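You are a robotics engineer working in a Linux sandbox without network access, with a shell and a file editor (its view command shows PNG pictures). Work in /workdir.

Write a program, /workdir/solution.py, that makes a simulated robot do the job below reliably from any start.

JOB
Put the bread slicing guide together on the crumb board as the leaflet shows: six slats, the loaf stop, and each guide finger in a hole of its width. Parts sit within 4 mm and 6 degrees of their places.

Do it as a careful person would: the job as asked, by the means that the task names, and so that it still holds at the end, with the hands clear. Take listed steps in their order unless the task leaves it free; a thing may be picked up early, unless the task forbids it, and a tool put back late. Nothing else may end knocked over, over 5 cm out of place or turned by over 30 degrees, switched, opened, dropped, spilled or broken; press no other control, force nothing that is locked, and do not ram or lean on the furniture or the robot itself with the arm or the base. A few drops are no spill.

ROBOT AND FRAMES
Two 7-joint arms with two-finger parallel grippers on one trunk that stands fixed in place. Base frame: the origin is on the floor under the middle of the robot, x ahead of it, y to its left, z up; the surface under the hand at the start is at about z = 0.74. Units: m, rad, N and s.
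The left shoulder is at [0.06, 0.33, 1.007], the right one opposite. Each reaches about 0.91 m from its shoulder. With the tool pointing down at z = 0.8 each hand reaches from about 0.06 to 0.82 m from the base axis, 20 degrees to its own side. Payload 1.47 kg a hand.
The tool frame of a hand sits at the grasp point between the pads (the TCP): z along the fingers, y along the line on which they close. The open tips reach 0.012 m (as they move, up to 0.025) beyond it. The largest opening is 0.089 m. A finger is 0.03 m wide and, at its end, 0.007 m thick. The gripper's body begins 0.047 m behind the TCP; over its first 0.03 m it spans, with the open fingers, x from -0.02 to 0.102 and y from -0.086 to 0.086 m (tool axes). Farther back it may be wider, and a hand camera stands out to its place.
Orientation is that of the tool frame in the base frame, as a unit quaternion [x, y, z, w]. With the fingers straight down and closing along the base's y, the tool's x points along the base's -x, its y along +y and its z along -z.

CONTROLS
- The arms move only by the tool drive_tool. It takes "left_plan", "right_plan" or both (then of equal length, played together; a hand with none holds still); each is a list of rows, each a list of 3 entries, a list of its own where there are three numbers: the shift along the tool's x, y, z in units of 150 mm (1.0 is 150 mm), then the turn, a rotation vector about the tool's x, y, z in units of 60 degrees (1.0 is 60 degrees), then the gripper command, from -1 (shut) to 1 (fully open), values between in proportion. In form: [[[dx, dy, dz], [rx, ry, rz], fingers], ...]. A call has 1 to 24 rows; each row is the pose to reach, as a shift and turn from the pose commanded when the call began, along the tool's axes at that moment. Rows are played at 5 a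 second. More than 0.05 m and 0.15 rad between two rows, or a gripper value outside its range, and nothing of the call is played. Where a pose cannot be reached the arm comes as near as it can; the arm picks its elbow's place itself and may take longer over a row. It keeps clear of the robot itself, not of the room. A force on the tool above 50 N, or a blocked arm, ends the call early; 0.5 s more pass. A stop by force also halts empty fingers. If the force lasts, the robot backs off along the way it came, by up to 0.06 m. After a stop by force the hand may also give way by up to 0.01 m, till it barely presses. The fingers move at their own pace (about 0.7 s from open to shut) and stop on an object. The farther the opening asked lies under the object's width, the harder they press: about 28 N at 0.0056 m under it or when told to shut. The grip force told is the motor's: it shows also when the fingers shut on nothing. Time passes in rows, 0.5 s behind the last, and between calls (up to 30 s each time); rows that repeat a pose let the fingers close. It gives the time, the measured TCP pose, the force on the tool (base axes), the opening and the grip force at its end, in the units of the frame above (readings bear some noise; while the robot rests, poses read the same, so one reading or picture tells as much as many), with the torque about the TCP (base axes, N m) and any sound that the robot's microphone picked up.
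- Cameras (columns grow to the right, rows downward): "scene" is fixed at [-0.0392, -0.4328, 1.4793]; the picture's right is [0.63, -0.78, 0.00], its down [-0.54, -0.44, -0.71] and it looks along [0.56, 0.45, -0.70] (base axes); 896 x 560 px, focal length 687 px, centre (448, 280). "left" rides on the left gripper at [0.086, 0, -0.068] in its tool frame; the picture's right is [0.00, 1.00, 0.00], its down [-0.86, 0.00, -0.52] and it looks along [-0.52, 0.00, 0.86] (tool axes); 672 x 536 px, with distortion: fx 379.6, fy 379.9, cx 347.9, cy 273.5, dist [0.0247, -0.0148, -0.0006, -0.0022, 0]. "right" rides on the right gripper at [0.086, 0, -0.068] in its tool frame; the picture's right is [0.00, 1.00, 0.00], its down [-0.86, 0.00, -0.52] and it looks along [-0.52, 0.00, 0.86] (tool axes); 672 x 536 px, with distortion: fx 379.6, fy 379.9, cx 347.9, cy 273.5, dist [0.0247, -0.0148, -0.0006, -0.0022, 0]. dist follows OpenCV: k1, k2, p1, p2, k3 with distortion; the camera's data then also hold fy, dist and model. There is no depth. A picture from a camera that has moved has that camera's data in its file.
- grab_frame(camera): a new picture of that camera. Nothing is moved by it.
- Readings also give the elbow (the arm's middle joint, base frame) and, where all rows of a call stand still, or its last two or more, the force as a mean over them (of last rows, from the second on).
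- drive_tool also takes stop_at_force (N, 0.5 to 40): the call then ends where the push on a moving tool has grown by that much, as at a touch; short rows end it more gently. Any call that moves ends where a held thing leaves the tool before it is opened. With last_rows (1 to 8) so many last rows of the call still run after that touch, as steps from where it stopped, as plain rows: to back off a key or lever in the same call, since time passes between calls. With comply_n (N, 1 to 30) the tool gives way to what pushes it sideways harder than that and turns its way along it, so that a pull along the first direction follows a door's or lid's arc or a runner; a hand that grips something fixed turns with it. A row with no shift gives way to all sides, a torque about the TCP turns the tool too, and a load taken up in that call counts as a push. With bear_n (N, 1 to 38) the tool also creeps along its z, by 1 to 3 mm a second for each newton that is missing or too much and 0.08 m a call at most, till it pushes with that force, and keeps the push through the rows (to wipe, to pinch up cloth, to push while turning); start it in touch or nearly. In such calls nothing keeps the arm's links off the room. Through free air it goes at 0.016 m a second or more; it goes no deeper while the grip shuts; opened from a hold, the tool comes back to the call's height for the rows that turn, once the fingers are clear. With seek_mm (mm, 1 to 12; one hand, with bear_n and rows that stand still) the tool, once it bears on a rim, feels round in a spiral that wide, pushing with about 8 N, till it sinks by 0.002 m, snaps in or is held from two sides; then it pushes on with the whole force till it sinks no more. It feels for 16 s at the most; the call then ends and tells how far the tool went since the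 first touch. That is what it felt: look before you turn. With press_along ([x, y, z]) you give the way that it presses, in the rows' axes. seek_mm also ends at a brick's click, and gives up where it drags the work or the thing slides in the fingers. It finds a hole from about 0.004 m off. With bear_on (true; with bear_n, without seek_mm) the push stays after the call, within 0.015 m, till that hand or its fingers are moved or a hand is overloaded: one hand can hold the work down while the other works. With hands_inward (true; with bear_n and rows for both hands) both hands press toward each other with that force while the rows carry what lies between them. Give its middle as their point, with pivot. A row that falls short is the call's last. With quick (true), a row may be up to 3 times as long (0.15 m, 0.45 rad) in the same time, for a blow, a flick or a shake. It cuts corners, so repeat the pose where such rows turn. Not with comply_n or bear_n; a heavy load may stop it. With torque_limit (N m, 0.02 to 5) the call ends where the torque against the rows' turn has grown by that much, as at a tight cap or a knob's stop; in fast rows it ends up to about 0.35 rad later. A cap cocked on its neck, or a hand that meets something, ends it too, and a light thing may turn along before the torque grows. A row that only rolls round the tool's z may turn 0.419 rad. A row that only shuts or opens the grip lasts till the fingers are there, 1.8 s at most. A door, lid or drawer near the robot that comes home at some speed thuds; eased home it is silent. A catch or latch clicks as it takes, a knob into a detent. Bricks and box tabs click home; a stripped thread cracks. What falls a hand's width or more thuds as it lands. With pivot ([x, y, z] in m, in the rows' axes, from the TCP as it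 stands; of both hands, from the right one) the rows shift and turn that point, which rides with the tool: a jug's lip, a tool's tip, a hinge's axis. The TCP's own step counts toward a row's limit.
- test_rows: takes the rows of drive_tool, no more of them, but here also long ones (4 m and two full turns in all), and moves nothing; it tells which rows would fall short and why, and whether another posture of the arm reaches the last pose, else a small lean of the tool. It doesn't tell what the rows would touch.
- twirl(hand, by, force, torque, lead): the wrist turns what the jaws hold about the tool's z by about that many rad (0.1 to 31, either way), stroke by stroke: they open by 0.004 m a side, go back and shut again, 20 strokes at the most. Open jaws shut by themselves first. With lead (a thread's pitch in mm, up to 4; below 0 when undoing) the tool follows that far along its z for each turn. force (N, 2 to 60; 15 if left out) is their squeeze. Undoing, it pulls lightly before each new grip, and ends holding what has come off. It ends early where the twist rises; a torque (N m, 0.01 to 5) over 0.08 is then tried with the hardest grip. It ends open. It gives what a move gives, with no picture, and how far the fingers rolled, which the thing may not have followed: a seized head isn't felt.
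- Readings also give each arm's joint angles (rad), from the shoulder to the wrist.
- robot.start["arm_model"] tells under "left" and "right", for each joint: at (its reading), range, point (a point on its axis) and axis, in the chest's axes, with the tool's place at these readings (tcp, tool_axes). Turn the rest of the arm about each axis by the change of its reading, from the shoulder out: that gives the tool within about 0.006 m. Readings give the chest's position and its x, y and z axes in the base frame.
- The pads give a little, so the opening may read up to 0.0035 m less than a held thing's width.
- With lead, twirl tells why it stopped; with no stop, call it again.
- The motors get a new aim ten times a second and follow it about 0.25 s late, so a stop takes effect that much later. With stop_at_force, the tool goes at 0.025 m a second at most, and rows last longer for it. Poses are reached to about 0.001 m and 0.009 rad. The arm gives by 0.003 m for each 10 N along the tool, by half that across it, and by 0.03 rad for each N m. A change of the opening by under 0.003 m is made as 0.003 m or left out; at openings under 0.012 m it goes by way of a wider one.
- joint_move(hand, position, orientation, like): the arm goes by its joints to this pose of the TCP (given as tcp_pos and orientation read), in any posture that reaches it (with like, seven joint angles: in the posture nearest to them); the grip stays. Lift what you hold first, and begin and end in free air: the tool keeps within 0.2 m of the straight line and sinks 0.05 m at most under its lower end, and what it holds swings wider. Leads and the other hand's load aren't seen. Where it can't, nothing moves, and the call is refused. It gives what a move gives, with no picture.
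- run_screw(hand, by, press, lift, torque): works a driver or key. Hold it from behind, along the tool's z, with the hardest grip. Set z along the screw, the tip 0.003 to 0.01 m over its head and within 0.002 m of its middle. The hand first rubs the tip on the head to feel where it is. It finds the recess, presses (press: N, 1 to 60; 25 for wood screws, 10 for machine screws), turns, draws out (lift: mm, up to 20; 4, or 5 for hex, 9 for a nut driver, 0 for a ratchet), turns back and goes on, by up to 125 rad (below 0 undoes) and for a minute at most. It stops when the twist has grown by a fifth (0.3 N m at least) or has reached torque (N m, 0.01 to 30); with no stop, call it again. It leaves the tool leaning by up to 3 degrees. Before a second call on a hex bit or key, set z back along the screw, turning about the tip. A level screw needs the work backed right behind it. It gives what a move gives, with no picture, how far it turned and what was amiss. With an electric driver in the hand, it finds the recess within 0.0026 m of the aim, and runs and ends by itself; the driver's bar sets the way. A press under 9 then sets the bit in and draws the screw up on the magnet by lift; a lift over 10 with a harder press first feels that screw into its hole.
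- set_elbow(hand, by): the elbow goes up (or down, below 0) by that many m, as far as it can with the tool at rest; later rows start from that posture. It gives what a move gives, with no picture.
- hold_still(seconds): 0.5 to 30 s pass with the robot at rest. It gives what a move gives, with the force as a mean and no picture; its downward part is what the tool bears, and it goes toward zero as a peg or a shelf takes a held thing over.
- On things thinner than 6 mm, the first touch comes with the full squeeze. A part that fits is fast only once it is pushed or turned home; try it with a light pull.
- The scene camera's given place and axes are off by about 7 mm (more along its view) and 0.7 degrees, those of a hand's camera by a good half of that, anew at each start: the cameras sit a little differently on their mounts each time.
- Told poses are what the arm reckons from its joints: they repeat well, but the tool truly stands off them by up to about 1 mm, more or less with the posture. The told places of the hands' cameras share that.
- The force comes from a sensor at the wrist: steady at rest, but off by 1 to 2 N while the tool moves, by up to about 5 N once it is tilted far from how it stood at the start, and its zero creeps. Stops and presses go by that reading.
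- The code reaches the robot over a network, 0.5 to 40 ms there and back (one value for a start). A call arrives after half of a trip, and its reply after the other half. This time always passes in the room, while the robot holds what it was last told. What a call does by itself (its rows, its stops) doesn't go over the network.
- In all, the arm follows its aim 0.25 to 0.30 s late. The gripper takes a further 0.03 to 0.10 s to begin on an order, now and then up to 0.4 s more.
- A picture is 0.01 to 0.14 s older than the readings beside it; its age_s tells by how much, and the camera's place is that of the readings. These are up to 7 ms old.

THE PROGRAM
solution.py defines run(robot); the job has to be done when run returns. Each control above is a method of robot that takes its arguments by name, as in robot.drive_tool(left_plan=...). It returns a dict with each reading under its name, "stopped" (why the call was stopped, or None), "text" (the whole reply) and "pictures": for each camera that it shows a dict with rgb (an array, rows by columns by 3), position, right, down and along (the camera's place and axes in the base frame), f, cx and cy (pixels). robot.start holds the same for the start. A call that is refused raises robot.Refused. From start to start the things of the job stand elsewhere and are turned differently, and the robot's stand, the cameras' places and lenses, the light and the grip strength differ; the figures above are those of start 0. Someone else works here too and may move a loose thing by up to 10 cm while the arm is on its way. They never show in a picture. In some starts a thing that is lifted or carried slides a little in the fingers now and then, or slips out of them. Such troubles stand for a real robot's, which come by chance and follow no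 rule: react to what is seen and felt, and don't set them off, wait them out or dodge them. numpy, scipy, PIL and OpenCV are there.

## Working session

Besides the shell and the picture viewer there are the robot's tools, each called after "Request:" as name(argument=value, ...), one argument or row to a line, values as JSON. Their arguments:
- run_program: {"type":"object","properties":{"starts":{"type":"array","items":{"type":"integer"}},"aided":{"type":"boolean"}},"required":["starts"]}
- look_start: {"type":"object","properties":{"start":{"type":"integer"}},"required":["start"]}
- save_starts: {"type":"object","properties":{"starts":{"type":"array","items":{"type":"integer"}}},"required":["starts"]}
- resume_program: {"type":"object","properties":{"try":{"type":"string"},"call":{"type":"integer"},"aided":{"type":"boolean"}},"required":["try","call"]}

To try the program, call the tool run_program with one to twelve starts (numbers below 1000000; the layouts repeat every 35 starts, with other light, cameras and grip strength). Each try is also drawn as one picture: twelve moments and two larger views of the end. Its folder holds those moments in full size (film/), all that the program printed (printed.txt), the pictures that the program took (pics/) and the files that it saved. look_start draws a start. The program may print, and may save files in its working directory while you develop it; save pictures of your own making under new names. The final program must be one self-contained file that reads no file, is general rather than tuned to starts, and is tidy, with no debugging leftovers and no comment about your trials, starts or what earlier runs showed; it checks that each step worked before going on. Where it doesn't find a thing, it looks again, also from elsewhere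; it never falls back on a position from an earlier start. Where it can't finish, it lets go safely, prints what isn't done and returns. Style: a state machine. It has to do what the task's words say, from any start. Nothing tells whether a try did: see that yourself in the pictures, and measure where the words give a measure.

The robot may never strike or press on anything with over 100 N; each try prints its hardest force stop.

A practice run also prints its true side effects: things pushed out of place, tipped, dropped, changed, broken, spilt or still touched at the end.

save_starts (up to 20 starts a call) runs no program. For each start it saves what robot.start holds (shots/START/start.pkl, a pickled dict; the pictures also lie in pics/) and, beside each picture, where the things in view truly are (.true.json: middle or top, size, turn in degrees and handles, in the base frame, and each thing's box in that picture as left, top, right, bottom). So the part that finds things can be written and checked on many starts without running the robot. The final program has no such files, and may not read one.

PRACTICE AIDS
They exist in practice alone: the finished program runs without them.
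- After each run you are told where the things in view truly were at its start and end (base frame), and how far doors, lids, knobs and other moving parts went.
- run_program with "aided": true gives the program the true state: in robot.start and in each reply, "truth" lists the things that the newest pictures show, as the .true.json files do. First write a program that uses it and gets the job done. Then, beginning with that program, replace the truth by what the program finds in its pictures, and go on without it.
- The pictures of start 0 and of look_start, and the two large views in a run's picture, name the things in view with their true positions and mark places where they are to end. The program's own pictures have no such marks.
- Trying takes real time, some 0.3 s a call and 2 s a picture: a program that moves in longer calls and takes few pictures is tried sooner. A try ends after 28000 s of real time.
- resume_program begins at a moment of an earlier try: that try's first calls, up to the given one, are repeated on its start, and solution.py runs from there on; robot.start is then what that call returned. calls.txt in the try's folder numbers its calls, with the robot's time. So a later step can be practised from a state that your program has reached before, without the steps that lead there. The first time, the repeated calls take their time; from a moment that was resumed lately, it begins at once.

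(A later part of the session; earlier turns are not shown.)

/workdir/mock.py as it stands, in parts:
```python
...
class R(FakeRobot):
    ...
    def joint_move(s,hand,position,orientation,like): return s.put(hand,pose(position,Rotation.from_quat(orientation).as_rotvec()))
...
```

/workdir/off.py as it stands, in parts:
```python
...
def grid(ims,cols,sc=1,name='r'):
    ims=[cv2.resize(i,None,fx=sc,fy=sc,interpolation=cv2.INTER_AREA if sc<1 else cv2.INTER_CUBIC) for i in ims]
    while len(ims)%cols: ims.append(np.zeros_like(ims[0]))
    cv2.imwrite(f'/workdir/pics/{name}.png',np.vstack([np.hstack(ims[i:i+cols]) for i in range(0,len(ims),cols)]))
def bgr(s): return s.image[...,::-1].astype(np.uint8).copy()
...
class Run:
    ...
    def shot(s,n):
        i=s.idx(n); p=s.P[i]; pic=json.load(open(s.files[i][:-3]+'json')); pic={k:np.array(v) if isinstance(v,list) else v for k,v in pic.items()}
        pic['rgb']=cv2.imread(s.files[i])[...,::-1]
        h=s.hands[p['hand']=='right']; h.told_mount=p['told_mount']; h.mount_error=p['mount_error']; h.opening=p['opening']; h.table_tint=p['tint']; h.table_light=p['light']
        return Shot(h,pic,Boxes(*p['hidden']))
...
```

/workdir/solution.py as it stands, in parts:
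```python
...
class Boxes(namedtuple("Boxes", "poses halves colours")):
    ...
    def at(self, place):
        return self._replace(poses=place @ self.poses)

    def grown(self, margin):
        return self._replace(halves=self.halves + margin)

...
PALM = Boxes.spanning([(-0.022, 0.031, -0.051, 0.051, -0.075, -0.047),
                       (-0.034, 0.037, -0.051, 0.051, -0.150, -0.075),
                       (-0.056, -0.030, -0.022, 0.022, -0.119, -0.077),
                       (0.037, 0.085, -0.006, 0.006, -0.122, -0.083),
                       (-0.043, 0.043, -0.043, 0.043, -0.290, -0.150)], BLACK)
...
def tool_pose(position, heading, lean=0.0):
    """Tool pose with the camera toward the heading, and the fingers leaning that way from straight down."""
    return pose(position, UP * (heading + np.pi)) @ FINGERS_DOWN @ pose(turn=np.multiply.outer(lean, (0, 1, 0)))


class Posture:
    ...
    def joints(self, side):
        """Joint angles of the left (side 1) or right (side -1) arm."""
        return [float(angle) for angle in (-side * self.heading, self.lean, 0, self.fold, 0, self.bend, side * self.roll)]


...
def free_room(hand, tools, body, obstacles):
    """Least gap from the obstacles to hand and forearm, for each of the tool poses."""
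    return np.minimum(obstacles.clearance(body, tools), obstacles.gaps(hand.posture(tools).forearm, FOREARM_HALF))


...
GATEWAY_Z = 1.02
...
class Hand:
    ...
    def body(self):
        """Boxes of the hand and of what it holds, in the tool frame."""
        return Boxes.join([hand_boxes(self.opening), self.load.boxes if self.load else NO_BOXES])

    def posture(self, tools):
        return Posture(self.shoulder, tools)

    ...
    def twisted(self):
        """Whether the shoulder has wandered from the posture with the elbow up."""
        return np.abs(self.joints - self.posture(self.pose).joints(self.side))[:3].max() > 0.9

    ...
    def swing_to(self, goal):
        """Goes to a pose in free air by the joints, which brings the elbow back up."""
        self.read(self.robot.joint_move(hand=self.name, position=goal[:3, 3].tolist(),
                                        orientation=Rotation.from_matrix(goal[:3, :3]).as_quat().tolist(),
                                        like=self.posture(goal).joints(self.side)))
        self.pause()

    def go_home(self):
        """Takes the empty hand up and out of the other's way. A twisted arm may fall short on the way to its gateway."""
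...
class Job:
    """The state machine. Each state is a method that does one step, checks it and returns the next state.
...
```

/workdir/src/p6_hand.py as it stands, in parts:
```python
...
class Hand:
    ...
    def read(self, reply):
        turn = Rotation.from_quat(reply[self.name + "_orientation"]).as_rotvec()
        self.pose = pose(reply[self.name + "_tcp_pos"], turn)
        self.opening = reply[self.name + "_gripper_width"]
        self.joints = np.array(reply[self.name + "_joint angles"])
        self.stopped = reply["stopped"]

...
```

```bash
cd /workdir && cat show.sh; for s in 2 8 12 15 17 19; do echo == $s; grep -E "\] locate \(" runs/016_start$s/dev.txt | sed -E 's/^\[([0-9]+) .*board \[ *([^]]*)\].*/\1: \2/' | awk '{printf "%s %.0f %.0f %.1f | ", $1,$2,$3,$7}'; echo; done
```

```text
show () 
{ 
    awk -v a=$2 -v b=$3 '{n=substr($1,2)+0; if(n>=a&&n<=b) print}' runs/$1/dev.txt | cut -c1-${4:-200}
}
== 2
54: 561 22 -95.7 | 133: 561 22 -95.7 | 273: 561 22 -95.7 | 370: 561 22 -95.7 | 495: 561 22 -95.7 | 565: 561 22 -95.7 | 650: 561 22 -95.7 | 734: 561 22 -95.7 | 814: 561 22 -95.7 | 949: 561 22 -95.7 | 1058: 561 22 -95.7 | 1169: 561 22 -95.7 | 1286: 563 22 -96.3 | 1400: 564 22 -96.7 | 1472: 564 22 -96.7 | 1555: 564 22 -96.6 | 1899: 564 22 -96.6 | 1971: 564 21 -96.5 | 2043: 565 20 -96.6 | 2116: 565 20 -96.6 | 2188: 565 20 -96.6 | 2238: 565 20 -96.5 | 2342: 565 20 -96.6 | 2423: 565 20 -96.5 | 
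== 8
54: 492 64 -85.7 | 234: 492 64 -85.6 | 360: 492 64 -85.6 | 436: 492 64 -85.6 | 509: 492 64 -85.6 | 584: 492 64 -85.6 | 647: 492 64 -85.6 | 732: 492 64 -85.6 | 805: 492 64 -85.6 | 880: 492 64 -85.6 | 965: 492 64 -85.6 | 1131: 492 64 -85.6 | 1275: 492 64 -85.6 | 1417: 492 64 -85.6 | 1556: 492 64 -85.6 | 1627: 491 64 -85.6 | 1698: 492 64 -85.6 | 1769: 492 64 -85.6 | 1873: 479 64 -89.6 | 1980: 479 64 -89.6 | 2032: 479 64 -89.6 | 2084: 479 64 -89.6 | 2136: 479 64 -89.6 | 2188: 479 64 -89.6 | 2240: 479 64 -89.6 | 2292: 479 64 -89.6 | 2344: 479 64 -89.6 | 2396: 479 64 -89.6 | 2448: 479 64 -89.6 | 2500: 479 64 -89.6 | 
== 12
54: 535 91 -88.2 | 204: 536 91 -88.2 | 287: 536 92 -88.2 | 362: 536 91 -88.2 | 438: 536 91 -88.2 | 548: 536 92 -88.2 | 631: 536 91 -88.2 | 714: 536 91 -88.2 | 801: 500 129 -90.7 | 884: 500 128 -90.7 | 966: 500 129 -90.7 | 1040: 500 129 -90.7 | 1145: 500 128 -90.7 | 1280: 500 129 -90.7 | 1395: 500 129 -90.7 | 1560: 500 129 -90.7 | 1707: 500 129 -90.7 | 
== 15
54: 592 72 -90.4 | 190: 592 72 -90.5 | 300: 592 72 -90.4 | 387: 592 72 -90.4 | 491: 592 72 -90.5 | 575: 592 72 -90.5 | 671: 592 71 -90.3 | 745: 592 71 -90.3 | 821: 592 71 -90.3 | 917: 538 87 -96.9 | 1019: 539 87 -97.0 | 1100: 539 87 -97.0 | 1176: 539 87 -97.0 | 1343: 539 87 -97.0 | 1456: 539 87 -97.0 | 1529: 539 87 -97.0 | 1605: 539 87 -97.0 | 1655: 539 87 -97.0 | 1705: 539 87 -97.0 | 1755: 539 87 -97.0 | 1827: 539 87 -97.0 | 1939: 539 87 -97.0 | 2020: 539 87 -97.0 | 2128: 539 87 -97.0 | 2178: 539 87 -97.0 | 2228: 539 87 -97.0 | 2278: 539 87 -97.0 | 2328: 539 87 -97.0 | 2378: 539 87 -97.0 | 2428: 539 87 -97.0 | 2478: 539 87 -96.9 | 2528: 539 87 -97.0 | 2578: 539 87 -97.0 | 2628: 539 87 -97.0 | 2678: 539 87 -97.0 | 2728: 539 87 -97.0 | 2778: 539 87 -97.0 | 
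== 17
56: 433 94 -82.7 | 198: 433 94 -82.7 | 271: 432 98 -83.0 | 345: 432 98 -83.0 | 421: 432 98 -83.0 | 496: 432 98 -83.0 | 609: 432 98 -83.0 | 684: 432 98 -83.0 | 765: 432 98 -83.0 | 836: 432 98 -83.0 | 953: 432 98 -82.9 | 1029: 432 98 -82.9 | 1113: 432 98 -83.0 | 1197: 432 97 -83.0 | 1300: 432 97 -83.0 | 1374: 432 97 -83.0 | 1518: 432 97 -83.0 | 1628: 432 98 -82.9 | 1730: 434 97 -83.7 | 1804: 434 97 -83.8 | 1879: 434 97 -83.8 | 1960: 434 97 -83.7 | 2088: 434 97 -83.7 | 2261: 432 96 -83.1 | 2339: 432 96 -83.1 | 2415: 432 96 -83.1 | 2560: 432 96 -83.2 | 
== 19
55: 616 3 -91.7 | 160: 616 3 -91.7 | 243: 616 3 -91.7 | 351: 616 3 -91.7 | 429: 616 3 -91.7 | 509: 616 3 -91.7 | 615: 616 3 -91.7 | 705: 616 3 -91.7 | 794: 617 3 -91.8 | 899: 617 3 -91.8 | 975: 616 3 -91.8 | 1195: 616 3 -91.8 | 1283: 617 3 -91.8 | 1357: 624 40 -97.3 | 1436: 624 40 -97.3 | 1546: 624 40 -97.3 | 1651: 624 40 -97.3 | 1722: 624 40 -97.3 | 1806: 624 40 -97.3 | 1917: 626 39 -97.9 | 1991: 626 40 -97.8 | 2065: 626 39 -97.8 | 2202: 626 39 -97.8 | 2289: 626 39 -97.8 | 2394: 626 40 -97.8 | 2613: 626 39 -97.8 | 
```

```bash
cd /workdir && . ./show.sh; echo 12; show 016_start12 714 801 260; echo 15; show 016_start15 821 917 260; echo 19; show 016_start19 1283 1357 260
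```

```text
12
[714 1023s] look_closely (0.4) 
[714 1023s] locate (7.6) board [535.61  91.41 756.59   0.01   0.09 -88.2 ] parts 19 open 13 suspects [] loose ['loaf stop [0.535, 0.21, 0.803] up[0.01, 0.11, -0.99]']
[714 1023s] choose (0.2) left loaf stop [0.535, 0.21, 0.803] up[0.01, 0.11, -0.99] -> step 3 [-119.0, 0.0, 2] lean 0 cost 0.15 open 32 grasp [ 0.    0.   38.92] skew 0
[718 1036s]   measure loaf stop [ 0.13 -0.57  0.3   0.08  0.19 -0.05] support 0.97 (35 of 37)
[718 1036s]   measure loaf stop [ 0.12 -0.57  0.3   0.07  0.19 -0.05] support 0.97 (35 of 37)
[718 1036s]   shows 1.00
[720 1038s]   measure loaf stop [ 0.01 -0.12  0.17  0.05 -0.03  0.01] support 0.97 (35 of 37)
[720 1038s]   measure loaf stop [ 0.01 -0.13  0.16  0.05 -0.03  0.01] support 0.97 (35 of 37)
[720 1038s]   shows 1.00
[720 1038s] approach (0.2) 
[729 1050s] grip (0.0) width 14.0 joints off [-0.    0.    0.01 -0.    0.04 -0.    0.  ]
[731 1051s]   T held [  0.31 -10.94  40.43] believed [ 0.    0.   38.92] tilt 22
[731 1051s]   measure loaf stop [-0.09 -0.34  0.04 -0.14  0.03  0.06] support 0.16 (5 of 36)
[731 1051s]   measure loaf stop [-0.31 -0.34  0.12 -0.24  0.38  0.56] support 0.12 (4 of 38)
[731 1051s]   measure loaf stop [-0.22 -0.07  0.98 -0.5   0.31  0.72] support 0.12 (4 of 38)
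[733 1052s]   T held [-14.61  -0.14  50.12] believed [ 0.    0.   38.92] tilt 25
[733 1052s]   measure loaf stop [0.1  0.18 0.1  0.   0.24 0.18] support 0.31 (12 of 38)
[733 1052s]   measure loaf stop [-0.46 -0.89  3.31 -1.14  0.94 -0.42] support 0.46 (17 of 37)
[733 1052s]   measure loaf stop [-0.2  -1.85  3.07 -2.33  0.48 -0.5 ] support 0.34 (10 of 31)
[735 1054s]   T held [-14.57  -0.54  50.46] believed [ 0.    0.   38.92] tilt 26
[735 1054s]   measure loaf stop [ 0.45 -0.18  0.19 -0.08 -0.06 -0.09] support 0.37 (14 of 38)
[735 1054s]   measure loaf stop [-0.02 -5.18  2.04 -2.2   0.22 -0.37] support 0.42 (15 of 37)
[735 1054s]   measure loaf stop [-0.   -5.1   2.14 -2.36  0.21 -0.36] support 0.43 (16 of 37)
[737 1055s]   T held [-14.21   0.12  49.74] believed [ 0.    0.   38.92] tilt 26
[737 1055s]   measure loaf stop [ 0.23  1.16  0.09  0.41 -0.    0.11] support 0.51 (11 of 22)
[737 1055s]   measure loaf stop [ 0.24  1.69  1.96  0.32 -0.07  0.33] support 0.58 (12 of 17)
[737 1055s]   measure loaf stop [ 0.24  1.69  1.89  0.3  -0.07  0.34] support 0.58 (12 of 17)
[739 1056s]   T held [-13.61  -0.04  50.08] believed [ 0.    0.   38.92] tilt 26
[739 1056s]   measure loaf stop [ 0.5  -0.41  0.26 -0.14 -0.03  0.03] support 0.55 (18 of 32)
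[739 1056s]   measure loaf stop [ 0.36 -0.31  2.65 -0.92 -0.04 -0.13] support 0.56 (18 of 32)
[739 1056s]   measure loaf stop [ 0.36 -0.13  2.79 -0.8  -0.04 -0.14] support 0.55 (18 of 33)
[740 1062s] carry RAISED Setback("the left hand did not get there: stopped in row 4 (left hand): the force on the tool changed by as much as was asked; the commanded pose now lies on the row's line, as far along as the tool got")
[741 1063s] recover (0.0) 
[743 1064s]   T held [-13.53   0.8   49.35] believed [ 0.    0.   38.92] tilt 26
[743 1064s]   measure loaf stop [ 0.38  0.61  0.02  0.17 -0.05  0.06] support 0.25 (10 of 43)
[743 1064s]   measure loaf stop [ 1.    3.86 -0.44 -0.4  -1.32  0.3 ] support 0.44 (17 of 40)
[743 1064s]   measure loaf stop [ 0.99  3.77  0.13 -0.08 -1.25  0.28] support 0.46 (18 of 40)
[746 1068s]   DEV DROP at [530.58 258.12 914.28]
[746 1068s] carry RAISED Setback('dev drop')
[747 1069s] recover (0.0) 
[751 1074s] withdraw (0.0) 
[779 1105s] survey (0.5) 
[801 1143s] look_closely (0.5) 
[801 1143s] locate (12.6) board [499.98 128.56 756.52   0.09   0.05 -90.68] parts 19 open 14 suspects [] loose ['slat [0.519, 0.218, 0.77] up[-0.0, -0.2, -0.98]', 'loaf stop [0.457, 0.264, 0.811] up[0.0, -0.16, -0.99]']
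[801 1143s] choose (0.2) left slat [0.519, 0.218, 0.77] up[-0.0, -0.2, -0.98] -> step 2 [-88.0, 0.0, 2] lean 20 cost 2.11 open 54 grasp [ 0.   42.27 26.05] skew 0
15
[821 1180s] look_closely (0.5) 
[821 1180s] locate (8.0) board [591.59  71.43 755.69  -0.02   0.02 -90.29] parts 19 open 13 suspects [] loose ['loaf stop [0.595, 0.191, 0.8] up[-0.0, 0.09, -1.0]']
[821 1180s] choose (0.2) left loaf stop [0.595, 0.191, 0.8] up[-0.0, 0.09, -1.0] -> step 3 [-119.0, 0.0, 2] lean 0 cost 0.15 open 32 grasp [ 0.    0.   38.92] skew 0
[825 1193s]   measure loaf stop [ 0.21  0.11 -1.18 -0.01  0.13  0.1 ] support 0.91 (33 of 36)
[825 1193s]   measure loaf stop [ 0.21  0.11 -1.16 -0.01  0.13  0.1 ] support 0.91 (33 of 36)
[825 1193s]   shows 1.00
[828 1195s]   measure loaf stop [-0.12  0.   -0.13  0.34  0.16 -0.09] support 0.97 (35 of 36)
[828 1195s]   measure loaf stop [-0.1  -0.03 -0.08  0.38  0.2  -0.1 ] support 1.00 (37 of 36)
[828 1195s]   shows 1.00
[828 1195s] approach (0.2) 
[837 1208s] grip (0.0) width 14.1 joints off [-0.02 -0.    0.02  0.    0.02 -0.    0.  ]
[839 1210s]   T held [  0.46 -10.27  41.06] believed [ 0.    0.   38.92] tilt 22
[839 1210s]   measure loaf stop [-0.06  0.05  0.02  0.02  0.    0.01] support 0.14 (5 of 38)
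[839 1210s]   measure loaf stop [-0.11  0.08  0.83  0.12  0.04  0.24] support 0.14 (5 of 38)
[839 1210s]   measure loaf stop [ 1.06 -1.2   1.02  0.96 -1.19 -2.15] support 0.26 (7 of 30)
[841 1212s]   T held [  0.27 -10.25  41.66] believed [ 0.    0.   38.92] tilt 22
[841 1212s]   measure loaf stop [ 0.02 -0.31  0.02 -0.12  0.    0.01] support 0.14 (5 of 39)
[841 1212s]   measure loaf stop [ 0.18 -0.42  2.88  0.94 -0.01 -1.16] support 0.19 (7 of 39)
[841 1212s]   measure loaf stop [ 1.25 -1.14 -1.22 -0.93 -1.43 -1.97] support 0.21 (8 of 39)
[843 1213s]   T held [ 0.09 -9.58 42.28] believed [ 0.    0.   38.92] tilt 22
[843 1213s]   measure loaf stop [ 0.01 -0.44  0.03 -0.18  0.    0.01] support 0.14 (5 of 39)
[843 1213s]   measure loaf stop [ 0.04 -0.45  2.66  0.52  0.02 -1.23] support 0.19 (7 of 39)
[843 1213s]   measure loaf stop [ 1.37 -1.84 -0.34  0.28 -1.68 -1.46] support 0.28 (10 of 39)
[845 1216s]   T held [-20.2    0.1   49.96] believed [ 0.    0.   38.92] tilt 37
[845 1216s]   measure loaf stop [ 0.  0.  0. -0. -0. -0.] support 0.00 (0 of 12)
[845 1216s]   measure loaf stop [ 0.01 -2.04  0.18 -1.23 -0.02 -0.18] support 0.19 (4 of 13)
[845 1216s]   measure loaf stop [ 0.01 -2.03  0.18 -1.22 -0.02 -0.17] support 0.24 (5 of 13)
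[847 1217s]   T held [-20.61  -1.04  49.7 ] believed [ 0.    0.   38.92] tilt 37
[847 1217s]   measure loaf stop [ 0.03 -0.03 -0.13 -0.05 -0.    0.  ] support 0.08 (1 of 24)
[847 1217s]   measure loaf stop [ 0.02 -1.06 -2.38 -1.49 -0.   -0.06] support 0.13 (2 of 22)
[847 1217s]   measure loaf stop [-0.04 -3.51  0.98 -3.48  0.03 -0.22] support 0.24 (5 of 24)
[848 1222s] carry RAISED Setback("the left hand did not get there: stopped in row 4 (left hand): the force on the tool changed by as much as was asked; the commanded pose now lies on the row's line, as far along as the tool got")
[849 1222s] recover (0.0) 
[851 1224s]   T held [-19.8   -0.08  50.14] believed [ 0.    0.   38.92] tilt 38
[851 1224s]   measure loaf stop [ 0.13  0.13 -0.07  0.01 -0.1  -0.07] support 0.25 (8 of 34)
[851 1224s]   measure loaf stop [ 0.19 -0.71  0.82  1.68 -0.12 -0.3 ] support 0.31 (10 of 35)
[851 1224s]   measure loaf stop [ 0.23 -0.66  0.76  1.6  -0.16 -0.29] support 0.30 (10 of 35)
[853 1226s]   T held [-19.9   -0.18  49.38] believed [ 0.    0.   38.92] tilt 38
[853 1226s]   measure loaf stop [-0.05 -0.02 -0.01  0.01 -0.   -0.01] support 0.06 (2 of 38)
[853 1226s]   measure loaf stop [-0.    2.95 -0.98  0.02 -0.05 -0.39] support 0.07 (2 of 39)
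[853 1226s]   measure loaf stop [ 0.31 -1.29 -3.49 -2.72  0.02 -1.95] support 0.26 (10 of 39)
[855 1227s]   T held [-20.39   0.72  49.64] believed [ 0.    0.   38.92] tilt 37
[855 1227s]   measure loaf stop [-0.  0.  0.  0.  0.  0.] support 0.00 (0 of 38)
[855 1227s]   measure loaf stop [-0.  0.  0.  0.  0.  0.] support 0.00 (0 of 38)
[855 1227s]   measure loaf stop [  0.   -10.59   0.6   -4.13   0.01  -0.08] support 0.11 (4 of 37)
[857 1229s]   T held [-20.3    0.74  49.64] believed [ 0.    0.   38.92] tilt 38
[857 1229s]   measure loaf stop [ 0.  0.  0. -0.  0.  0.] support 0.00 (0 of 11)
[857 1229s]   measure loaf stop [ 0.01 -2.65  0.24 -1.59 -0.02 -0.12] support 0.24 (5 of 12)
[857 1229s]   measure loaf stop [ 0.01 -2.63  0.24 -1.58 -0.02 -0.13] support 0.24 (5 of 10)
[859 1231s]   T held [-19.9   -0.22  49.84] believed [ 0.    0.   38.92] tilt 38
[859 1231s]   measure loaf stop [ 0.17  0.29  0.01  0.03 -0.01 -0.07] support 0.12 (3 of 26)
[859 1231s]   measure loaf stop [-0.   -0.08  0.01 -0.12  0.   -0.13] support 0.04 (1 of 25)
[859 1231s]   measure loaf stop [-0.12 -3.51 -0.02 -2.94  0.19  0.08] support 0.23 (5 of 23)
[862 1237s]   DEV DROP at [592.04 148.06 860.68]
[862 1237s] carry RAISED Setback('dev drop')
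[863 1238s] recover (0.0) 
[867 1246s] withdraw (0.0) 
[895 1273s] survey (0.7) 
[917 1310s] look_closely (0.6) 
[917 1310s]   T MISMATCH 5.2 board slat [0.549, 0.174, 0.766] yaw -97.0 tilt 0
[917 1310s] locate (11.5) board [538.19  86.55 755.52   0.04   0.02 -96.91] parts 19 open 14 suspects [] loose ['loaf stop [0.528, 0.156, 0.803] up[0.0, -0.24, 0.97]', 'slat [0.544, 0.175, 0.765] up[0.09, -0.0, -1.0]']
[917 1310s] choose (0.3) left loaf stop [0.528, 0.156, 0.803] up[0.0, -0.24, 0.97] -> step None [480.0, -120.0, 2] lean 0 cost 0.19 open 32 grasp [-0.   -0.   38.92] skew 0
19
[1283 1889s] look_closely (0.5) 
[1283 1889s]   T MISMATCH 3.7 medium guide finger [0.698, 0.067, 0.802] yaw -92.0 tilt 180
[1283 1889s] locate (10.6) board [616.53   3.23 755.88   0.    -0.04 -91.76] parts 19 open 9 suspects [] loose ['medium guide finger [0.521, -0.201, 0.746] up[-0.0, 1.0, -0.0]', 'medium guide finger [0.701, 0.066, 0.803] up[-0.01, 0.08, -1.0]']
[1283 1889s] choose (0.2) left medium guide finger [0.701, 0.066, 0.803] up[-0.01, 0.08, -1.0] -> step 4 [-66.0, 80.0, 2] lean 0 cost 0.49 open 32 grasp [-12.    -0.    51.42] skew 0
[1287 1906s]   measure medium guide finger [ 0.05 -0.13 -0.21 -0.03 -0.01 -0.1 ] support 0.44 (9 of 15)
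[1287 1906s]   measure medium guide finger [-0.04  0.36 -0.19  0.1   0.01 -0.03] support 0.51 (10 of 15)
[1287 1906s]   shows 1.00
[1289 1907s]   measure medium guide finger [-0.   -0.    0.03  0.01  0.   -0.03] support 0.51 (10 of 15)
[1289 1907s]   measure medium guide finger [-0.01  0.04  0.01  0.02  0.01 -0.12] support 0.47 (9 of 15)
[1289 1907s]   shows 1.00
[1289 1907s] approach (0.2) 
[1298 1920s] grip (0.0) width 12.6 joints off [-0.02 -0.    0.04  0.   -0.04  0.    0.02]
[1301 1923s]   text: ['heard: thud']
[1302 1925s]   DEV DROP at [702.17  73.62 864.49]
[1302 1925s] carry RAISED Setback('dev drop')
[1303 1926s] recover (0.0) 
[1307 1932s] withdraw (0.0) 
[1335 1960s] survey (0.7) 
[1357 1998s] look_closely (0.6) 
[1357 1998s] locate (16.4) board [624.04  39.69 755.98   0.04  -0.07 -97.32] parts 19 open 9 suspects [] loose ['medium guide finger [0.52, -0.2, 0.746] up[0.0, 1.0, -0.0]', 'medium guide finger [0.783, 0.144, 0.761] up[-0.27, 0.93, 0.26]', 'narrow guide finge
[1357 1998s] choose (10.4) left medium guide finger [0.783, 0.144, 0.761] up[-0.27, 0.93, 0.26] -> step None [520.0, 240.0, 1] lean 20 cost 1.39 open 32 grasp [ 0.   26.12 -8.55] skew 0
```

```bash
cd /workdir && . ./show.sh; echo 5; show 016_start5 440 532 260 | grep -v measure; echo 15; show 016_start15 1529 1605 260| grep -v measure; echo 8; show 016_start8 1873 1982 330 | grep -v measure;  show 016_start8 234 360 260 | grep -v "shows"; sed -n '1900,1910p' runs/016_start8/calls.txt | cut -c1-300
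```

```text
5
[458 654s] look_closely (0.3) 
[458 654s] locate (11.2) board [574.6  -20.12 755.46  -0.01  -0.06 -91.06] parts 19 open 15 suspects [] loose []
[458 654s] choose (0.3) right slat [0.527, -0.285, 0.746] up[-0.0, 0.0, 1.0] -> step 2 [68.0, 0.0, 2] lean 60 cost 2.44 open 30 grasp [ -0.   -46.89  22.95] skew 0
[462 673s]   shows 1.00
[465 679s]   shows 1.00
[465 679s] approach (0.1) 
[474 688s] grip (0.0) width 23.9 joints off [-0.06  0.    0.07  0.    0.99 -0.03  0.01]
[477 697s]   text: ['heard: thud, thud']
[478 698s]   DEV DROP at [ 500.03 -148.1   967.09]
[478 698s] carry RAISED Setback('dev drop')
[479 699s] recover (0.0) 
[482 703s] withdraw (0.0) 
[510 736s] survey (0.5) 
[532 772s] look_closely (0.4) 
[532 772s]   T MISMATCH 1166.8 board slat [-0.28, -0.348, 0.03] yaw -104.0 tilt 123
[532 772s] locate (11.4) board [574.51 -20.12 755.6    0.1   -0.13 -91.04] parts 18 open 15 suspects [] loose []
15
[1529 2168s] look_closely (0.7) 
[1529 2168s] locate (3.1) board [538.93  86.91 755.66   0.03   0.04 -97.01] parts 19 open 6 suspects [] loose []
[1529 2168s] choose (0.4) right wide guide finger [0.653, -0.238, 0.798] up[0.0, 0.0, 1.0] -> step 5 [-18.0, -80.0, 2] lean 0 cost 0.16 open 32 grasp [-0.    0.   51.42] skew 0
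[1533 2177s]   shows 1.00
[1535 2178s]   shows 1.00
[1535 2178s] approach (0.2) 
[1544 2189s] grip (0.0) width 11.8 joints off [-0.01 -0.    0.01  0.   -0.01 -0.    0.  ]
[1547 2193s]   T held [ 0.33 -0.94 51.  ] believed [ 0.   -0.   51.42] tilt 0
[1547 2193s] carry (0.2) 
[1549 2196s]   text: ['heard: thud']
[1550 2197s]   text: ['heard: thud']
[1550 2197s]   DEV DROP at [414.89 118.96 923.69]
[1550 2197s] align RAISED Setback('dev drop')
[1551 2198s] recover (0.0) 
[1555 2203s] withdraw (0.0) 
[1583 2234s] survey (0.7) 
[1605 2270s] look_closely (0.7) 
[1605 2270s]   T MISMATCH 922.3 wide guide finger [0.176, 0.236, 0.006] yaw -109.0 tilt 90
[1605 2270s] locate (7.8) board [538.77  86.85 755.6    0.07   0.   -96.98] parts 18 open 6 suspects [] loose []
8
[1873 2797s] look_closely (1.8) 
[1873 2797s] locate (31.6) board [478.91  64.42 755.54   0.04   0.04 -89.59] parts 19 open 2 suspects [[0.395, 0.104, 0.802], [0.397, 0.083, 0.823], [0.399, 0.081, 0.816]] loose ['narrow guide finger [0.313, 0.098, 0.746] up[0.0, 1.0, -0.0]', 'narrow guide finger [0.359, 0.04, 0.792] up[0.0, -0.0, 1.0]']
[1873 2797s] choose (0.3) left narrow guide finger [0.359, 0.04, 0.792] up[0.0, -0.0, 1.0] -> step 5 [-85.0, -80.0, 2] lean 0 cost 0.52 open 32 grasp [-10.    -0.    58.42] skew 0
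[1877 2833s]   shows 1.00
[1880 2835s]   shows 1.00
[1880 2835s] approach (0.3) 
[1889 2845s] grip (0.0) width 12.0 joints off [-0.06  0.    0.06 -0.    0.   -0.   -0.  ]
[1892 2850s]   T held [ 9.34  0.35 58.16] believed [10.   -0.   58.42] tilt 0
[1892 2850s] carry (0.2) 
[1895 2855s]   T held [ 9.65  0.19 58.34] believed [ 8.91  0.35 58.03] tilt 0
[1898 2858s] align (0.2) 
[1899 2860s]   feel: off goal [ 0.1 -0.1  8.4] force [0.3 2.2 2.8] width 12.0
[1899 2860s] insert (0.0) 
[1903 2864s]   shows 1.00
[1903 2864s] release (0.1) 
[1906 2878s] choose (10.4) right narrow guide finger [0.313, 0.098, 0.746] up[0.0, 1.0, -0.0] -> step None [360.0, 40.0, 2] lean 50 cost 1.76 open 72 grasp [ 0.   25.09 54.01] skew 0
[1907 2878s] approach RAISED Refused('it found no way there; nothing moved')
[1908 2879s] recover (0.0) 
[1909 2881s] withdraw (0.0) 
[1937 2910s] survey (0.8) 
[1980 2992s] look_closely (1.9) 
[1980 2992s] locate (12.3) board [478.86  64.31 755.5    0.05   0.03 -89.59] parts 19 open 1 suspects [] loose ['narrow guide finger [0.313, 0.098, 0.746] up[-0.0, 1.0, 0.0]']
[1980 2992s] choose (9.4) right narrow guide finger [0.313, 0.098, 0.746] up[-0.0, 1.0, 0.0] -> step None [360.0, 40.0, 2] lean 30 cost 1.99 open 72 grasp [ 0.   22.46 55.58] skew 0
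[1981 2992s] approach RAISED Refused('it found no way there; nothing moved')
[1982 3015s] recover (0.0) 
[1982 3015s] withdraw (0.0) 
[234 327s] look_closely (0.3) 
[234 327s] locate (9.5) board [491.71  64.08 755.82   0.02   0.08 -85.64] parts 19 open 16 suspects [] loose ['slat [0.495, 0.014, 0.778] up[-0.0, -0.0, -1.0]']
[234 327s] choose (0.2) left slat [0.495, 0.014, 0.778] up[-0.0, -0.0, -1.0] -> step 2 [29.0, 0.0, 2] lean 10 cost 0.84 open 44 grasp [-0.   -4.33 24.64] skew 0
[238 343s]   measure slat [ 0.08  0.07 -0.24  0.01 -0.02 -0.01] support 0.93 (39 of 41)
[238 343s]   measure slat [ 0.08  0.06 -0.23  0.01 -0.02 -0.01] support 0.93 (39 of 41)
[241 347s]   measure slat [ 0.07 -0.1   0.08  0.14 -0.03 -0.06] support 0.83 (35 of 41)
[241 347s]   measure slat [ 0.07 -0.11  0.08  0.14 -0.02 -0.06] support 0.83 (35 of 41)
[241 347s] approach (0.1) 
[250 358s] grip (0.0) width 24.1 joints off [-0.07  0.    0.08 -0.    0.07 -0.    0.03]
[253 364s]   T held [ 0.49 -0.14 25.59] believed [-0.02  0.   25.02] tilt 0
[253 364s]   measure slat [ 0.24  0.44  0.26 -0.41 -0.03 -0.26] support 1.00 (42 of 42)
[253 364s]   measure slat [ 0.24  0.53  0.25 -0.51 -0.13 -0.27] support 0.98 (41 of 42)
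[253 364s]   measure slat [ 0.24  0.53  0.25 -0.51 -0.14 -0.27] support 0.98 (41 of 42)
[253 364s]   measure crumb board [-0.17  0.21  0.28 -0.01  0.02 -0.02] support 1.00 (257 of 257)
[253 364s]   measure crumb board [-0.17  0.21  0.28 -0.01  0.02 -0.02] support 1.00 (257 of 257)
[253 364s] carry (0.1) 
[256 370s]   T held [ 0.57 -0.12 24.93] believed [ 0.46  0.24 24.84] tilt 0
[256 370s]   measure crumb board [ 0.38  0.36  0.03  0.02  0.08 -0.01] support 0.99 (134 of 135)
[256 370s]   measure crumb board [ 0.38  0.36  0.03  0.02  0.08 -0.01] support 0.99 (134 of 135)
[257 371s] align (0.1) 
[258 373s]   feel: off goal [-0.2 -0.5  8.5] force [-0.4  0.1  1.7] width 24.1
[258 373s] insert (0.0) 
[262 376s] release (0.0) 
[265 381s] choose (0.2) right slat [0.316, 0.029, 0.746] up[-0.0, 0.0, 1.0] -> step 2 [68.0, 0.0, 2] lean 10 cost 0.99 open 54 grasp [ 0.    4.33 24.64] skew 0
[269 387s]   measure slat [ 0.15  0.25 -0.07 -0.01  0.    0.1 ] support 1.00 (41 of 41)
[269 387s]   measure slat [ 0.15  0.25 -0.08 -0.01  0.    0.09] support 1.00 (41 of 41)
[272 393s]   measure slat [-0.37 -0.16  0.37  0.03  0.   -0.05] support 1.00 (41 of 42)
[272 393s]   measure slat [-0.37 -0.16  0.37  0.03  0.   -0.05] support 1.00 (41 of 42)
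[272 393s] approach (0.1) 
[281 402s] grip (0.0) width 24.1 joints off [-0.01  0.    0.02 -0.   -0.27  0.    0.  ]
[285 411s]   T held [ 1.08 -0.28 24.35] believed [-0.02  0.   25.02] tilt 0
[285 411s]   measure slat [-0.02 -1.13  0.6   0.26  0.   -0.2 ] support 0.98 (40 of 40)
[285 411s]   measure slat [ 0.   -1.15  0.4   0.47  0.03 -0.19] support 0.98 (40 of 41)
[285 411s]   measure slat [ 0.   -1.15  0.4   0.46  0.02 -0.19] support 0.98 (40 of 40)
[285 411s]   measure crumb board [-0.2  -0.63 -0.03  0.01  0.04  0.02] support 1.00 (279 of 279)
[285 411s]   measure crumb board [-0.2  -0.63 -0.03  0.01  0.04  0.02] support 1.00 (279 of 279)
[285 411s] carry (0.1) 
[288 417s]   T held [ 0.38  0.26 24.37] believed [ 1.2   0.02 24.63] tilt 0
[288 417s]   measure crumb board [-0.    0.29 -0.23  0.01  0.03  0.04] support 1.00 (98 of 98)
[288 417s]   measure crumb board [-0.    0.28 -0.23  0.01  0.03  0.04] support 1.00 (98 of 98)
[291 420s] align (0.1) 
[292 421s]   feel: off goal [-0.5  0.1 12.3] force [-0.5 -0.6  0. ] width 24.1
[293 422s] insert (0.0) 
[296 424s]   T held [ 0.91 -0.11 24.16] believed [ 1.2   0.02 24.63] tilt 4
[296 424s]   measure slat [-0.18 -0.11 -0.03  0.31  0.01 -0.13] support 0.72 (28 of 40)
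[296 424s]   measure slat [-0.23 -0.24  2.3   1.98  0.28 -0.29] support 0.77 (30 of 40)
[296 424s]   measure slat [-0.23 -0.28  2.69  2.35  0.2  -0.29] support 0.93 (37 of 41)
[296 424s]   measure crumb board [-0.04 -0.33 -0.17 -0.03  0.02 -0.02] support 1.00 (279 of 279)
[296 424s]   measure crumb board [-0.04 -0.33 -0.17 -0.03  0.02 -0.02] support 1.00 (279 of 279)
[296 424s] carry RAISED Setback('no place was found for the slat in the right hand')
[297 426s] recover (0.0) 
[299 426s]   T held [ 0.81 -0.13 24.88] believed [ 1.95  0.25 22.04] tilt 2
[299 426s]   measure slat [-0.02  0.    0.04 -0.03 -0.    0.  ] support 0.95 (38 of 41)
[299 426s]   measure slat [-0.05  0.01  0.29 -0.26  0.01 -0.02] support 0.93 (37 of 41)
[299 426s]   measure slat [-0.05  0.01  0.29 -0.26  0.01 -0.02] support 0.93 (37 of 41)
[299 426s]   measure crumb board [-0.03  0.13 -0.3  -0.02  0.01  0.  ] support 1.00 (269 of 269)
[299 426s]   measure crumb board [-0.03  0.13 -0.3  -0.02  0.01  0.  ] support 1.00 (269 of 269)
[299 426s] carry RAISED Setback('no place was found for the slat in the right hand')
[300 428s] recover (0.0) 
[301 428s]   T held [ 0.8  -0.03 24.88] believed [ 1.95  0.27 22.  ] tilt 2
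[301 428s]   measure slat [-0.    0.    0.04 -0.04 -0.    0.02] support 0.95 (38 of 41)
[301 428s]   measure slat [-0.02 -0.    0.23 -0.21 -0.    0.  ] support 0.95 (38 of 41)
[301 428s]   measure slat [-0.02  0.    0.27 -0.26  0.   -0.  ] support 0.93 (37 of 41)
[301 428s]   measure crumb board [-0.04 -0.04 -0.3  -0.02  0.01  0.01] support 1.00 (269 of 269)
[301 428s]   measure crumb board [-0.03 -0.04 -0.3  -0.02  0.01  0.01] support 1.00 (269 of 269)
[301 428s] carry RAISED Setback('no place was found for the slat in the right hand')
[302 430s] recover (0.0) 
[303 436s]   feel: off goal [-0.4  -0.1  27.92] force [-0.3 -0.5 -0.3] width 24.1
[304 437s] put_down (1.5) 
[310 448s] withdraw (0.0) 
[338 473s] survey (0.4) 
[360 509s] look_closely (0.4) 
[360 509s] locate (11.7) board [491.79  64.1  755.63   0.07   0.03 -85.64] parts 19 open 14 suspects [] loose []
[360 509s] choose (0.2) left slat [0.405, 0.322, 0.746] up[-0.0, 0.0, -1.0] -> step 2 [107.0, 0.0, 2] lean 10 cost 1.02 open 44 grasp [ 0.    4.33 24.64] skew 0
1900 2861.4 s drive_tool
1901 2862.5 s drive_tool
1902 2863.5 s drive_tool
1903 2863.5 s grab_frame
1904 2875.5 s drive_tool
1905 2877.4 s joint_move
1906 2878.4 s drive_tool
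1907 2879.3 s drive_tool
1908 2880.6 s drive_tool
1909 2881.4 s joint_move
1910 2882.3 s drive_tool
```

```bash
cd /workdir && for d in runs/015_start{0,3,7,9,30}; do grep -A14 "choose.*loaf stop" $d/dev.txt | grep "grip" | cut -c1-60; done; cat > t31.py <<'EOF'
exec(open('/workdir/off.py').read())
ims=[]
for run,ns in (('016_start12',(720,731,733)),('016_start15',(828,839,845))):
    R=Run(run)
    for n in ns: ims.append(bgr(R.shot(n)))
grid(ims,3,.7)
EOF
python t31.py
```

```text
[328 457s] grip (0.0) width 12.0 joints off [-0.  0.  0. -0.
[473 664s] grip (0.0) width 12.0 joints off [-0.05  0.    0.
[455 644s] grip (0.0) width 12.0 joints off [-0.06  0.    0.
[418 598s] grip (0.0) width 12.0 joints off [-0.01 -0.    0.
[371 529s] grip (0.0) width 12.0 joints off [ 0. -0. -0.  0.
```

View /workdir/pics/r.png

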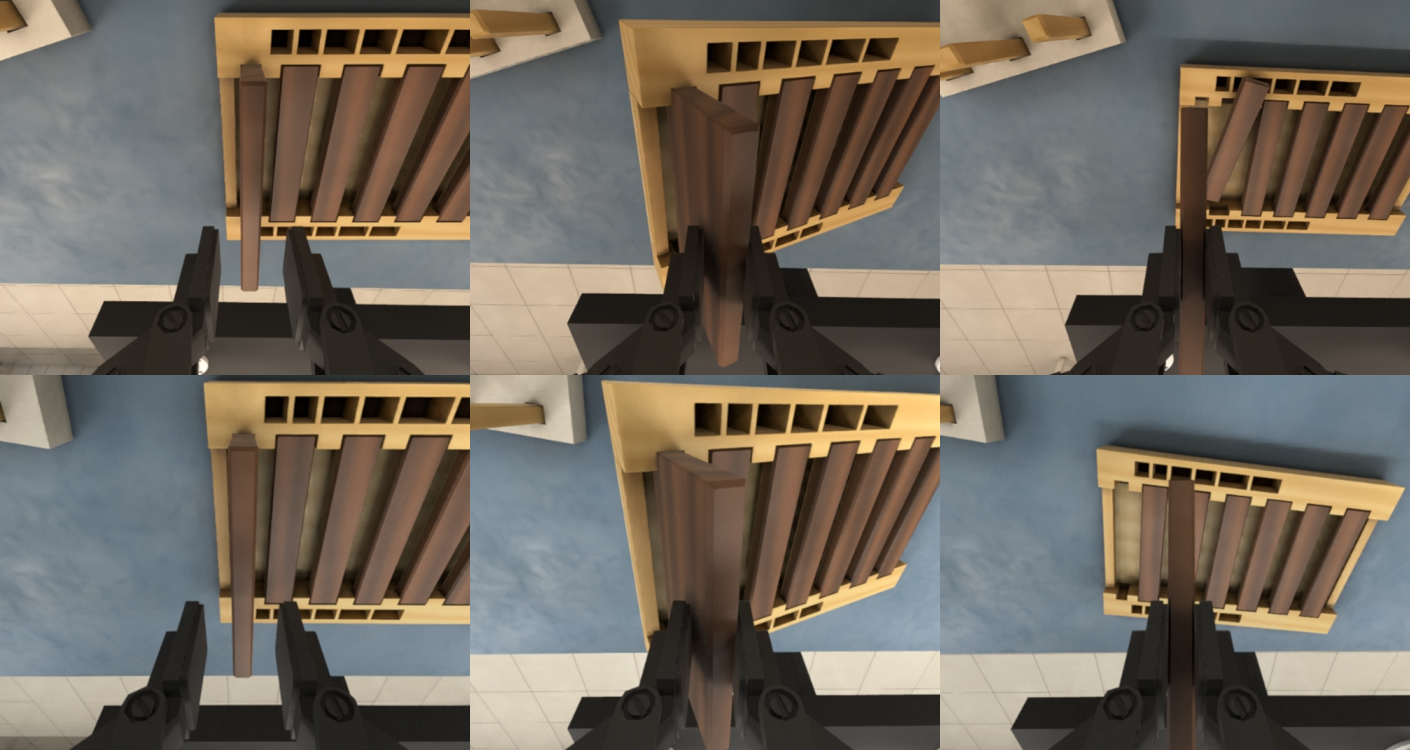

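```bash
cd /workdir
cat > exp1.py <<'EOF'
def run(robot):
    job = Job(robot)
    for hand in job.hands: hand.go_home()
    for hand in job.hands:
        for radius in (0.35, 0.45, 0.55):
            for heading in np.radians((-40, 0, 20, 40, 60, 80)):
                line = ''
                for roll in (-2.6, -1.8, -0.9, 0, 0.9, 1.8, 2.6):
                    h = -hand.side * heading
                    spot = hand.shoulder[:2] + radius * np.array([np.cos(h), np.sin(h)])
                    goal = tool_pose([*spot, GATEWAY_Z], h - hand.side * roll)
                    if free_room(hand, goal, hand.body(), PALM.grown(0.04).at(hand.partner.home)) < 0.01:
                        line += ' x '; continue
                    try:
                        hand.read(robot.joint_move(hand=hand.name, position=goal[:3, 3].tolist(), orientation=Rotation.from_matrix(goal[:3, :3]).as_quat().tolist(), like=hand.posture(goal).joints(hand.side)))
                    except robot.Refused as e:
                        line += ' R '; continue
                    tw = hand.twisted()
                    try:
                        g = hand.home
                        hand.read(robot.joint_move(hand=hand.name, position=g[:3, 3].tolist(), orientation=Rotation.from_matrix(g[:3, :3]).as_quat().tolist(), like=hand.posture(g).joints(hand.side)))
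                        line += ' t ' if tw else ' . '
                    except robot.Refused as e:
                        line += ' H '
                        hand.swing_to(tool_pose([*(hand.shoulder[:2] + [0.42, -0.15 * hand.side]), GATEWAY_Z], 0)); hand.swing_to(hand.home)
                print(hand.name, radius, '%4.0f' % np.degrees(heading), line)
EOF
cat src/p[0-9]*.py exp1.py > solution.py
```

```text
(no output)
```

Request:
run_program(
  starts=[8],
  aided=true,
)

```text
start 8: the program ran to its end; ended at 1340 s after 496 calls; force stops 0; side effects: none; picture: runs/017_start8/film.png
truly, at the start (base frame, m): crumb board middle [0.492, 0.064, 0.756], turned -86.0 degrees; board slat middle [0.405, 0.322, 0.746], turned 26.0 degrees; board slat middle [0.306, -0.205, 0.746], turned 11.0 degrees; board slat middle [0.317, 0.029, 0.746], turned 36.0 degrees; board slat middle [0.394, -0.172, 0.746], turned -8.0 degrees; board slat middle [0.672, 0.434, 0.746], turned -174.0 degrees; board slat middle [0.448, -0.177, 0.746], turned -1.0 degrees; loaf stop middle [0.636, 0.117, 0.78], turned -5.0 degrees; narrow guide finger middle [0.615, -0.199, 0.798], turned -75.0 degrees; narrow guide finger middle [0.545, -0.156, 0.798], turned -75.0 degrees; medium guide finger middle [0.599, -0.141, 0.798], turned -75.0 degrees; medium guide finger middle [0.631, -0.257, 0.798], turned -75.0 degrees; wide guide finger middle [0.577, -0.272, 0.798], turned -75.0 degrees; wide guide finger middle [0.561, -0.214, 0.798], turned -75.0 degrees; narrow guide finger middle [0.535, 0.306, 0.798], turned -89.0 degrees; narrow guide finger middle [0.591, 0.306, 0.798], turned -89.0 degrees
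truly, at the end (base frame, m): crumb board middle [0.492, 0.064, 0.756], turned -86.0 degrees; board slat middle [0.405, 0.322, 0.746], turned 26.0 degrees; board slat middle [0.306, -0.205, 0.746], turned 11.0 degrees; board slat middle [0.317, 0.029, 0.746], turned 36.0 degrees; board slat middle [0.394, -0.172, 0.746], turned -8.0 degrees; board slat middle [0.672, 0.434, 0.746], turned -174.0 degrees; board slat middle [0.448, -0.177, 0.746], turned -1.0 degrees; loaf stop middle [0.636, 0.117, 0.78], turned -5.0 degrees; narrow guide finger middle [0.615, -0.199, 0.798], turned -75.0 degrees; narrow guide finger middle [0.545, -0.156, 0.798], turned -75.0 degrees; medium guide finger middle [0.599, -0.141, 0.798], turned -75.0 degrees; medium guide finger middle [0.631, -0.257, 0.798], turned -75.0 degrees; wide guide finger middle [0.577, -0.272, 0.798], turned -75.0 degrees; wide guide finger middle [0.561, -0.214, 0.798], turned -75.0 degrees; narrow guide finger middle [0.535, 0.306, 0.798], turned -89.0 degrees; narrow guide finger middle [0.591, 0.306, 0.798], turned -89.0 degrees
left 0.35  -40  .  .  .  .  .  .  . 
left 0.35    0  .  .  .  .  .  .  . 
left 0.35   20  .  .  .  .  .  .  . 
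left 0.35   40  .  .  .  .  .  .  . 
left 0.35   60  .  .  .  .  .  .  . 
left 0.35   80  .  .  .  .  .  .  . 
left 0.45  -40  .  .  .  .  .  .  . 
left 0.45    0  .  .  .  .  .  .  . 
left 0.45   20  .  .  .  .  .  .  . 
left 0.45   40  .  .  .  .  .  .  . 
left 0.45   60  .  .  .  .  .  .  . 
left 0.45   80  .  .  .  .  .  .  . 
left 0.55  -40  .  .  .  .  .  .  . 
left 0.55    0  .  .  .  .  .  .  . 
left 0.55   20  .  .  .  .  .  .  . 
left 0.55   40  .  .  .  .  .  .  . 
left 0.55   60  .  .  .  .  .  .  . 
left 0.55   80  R  .  R  R  R  R  R 
right 0.35  -40  .  .  .  .  .  .  . 
right 0.35    0  .  .  .  .  .  .  . 
right 0.35   20  .  .  .  .  .  .  . 
right 0.35   40  .  .  .  .  .  .  . 
right 0.35   60  .  .  .  .  .  .  . 
right 0.35   80  .  .  .  .  .  .  . 
right 0.45  -40  .  .  .  .  .  .  . 
right 0.45    0  .  .  .  .  .  .  . 
right 0.45   20  .  .  .  .  .  .  . 
right 0.45   40  .  .  .  .  .  .  . 
right 0.45   60  .  .  .  .  .  .  . 
right 0.45   80  .  .  .  .  .  .  . 
right 0.55  -40  .  .  .  .  .  .  . 
right 0.55    0  .  .  .  .  .  .  . 
right 0.55   20  .  .  .  .  .  .  . 
right 0.55   40  .  .  .  .  .  .  . 
right 0.55   60  .  .  .  .  .  .  . 
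right 0.55   80  R  .  R  R  R  R  R
```

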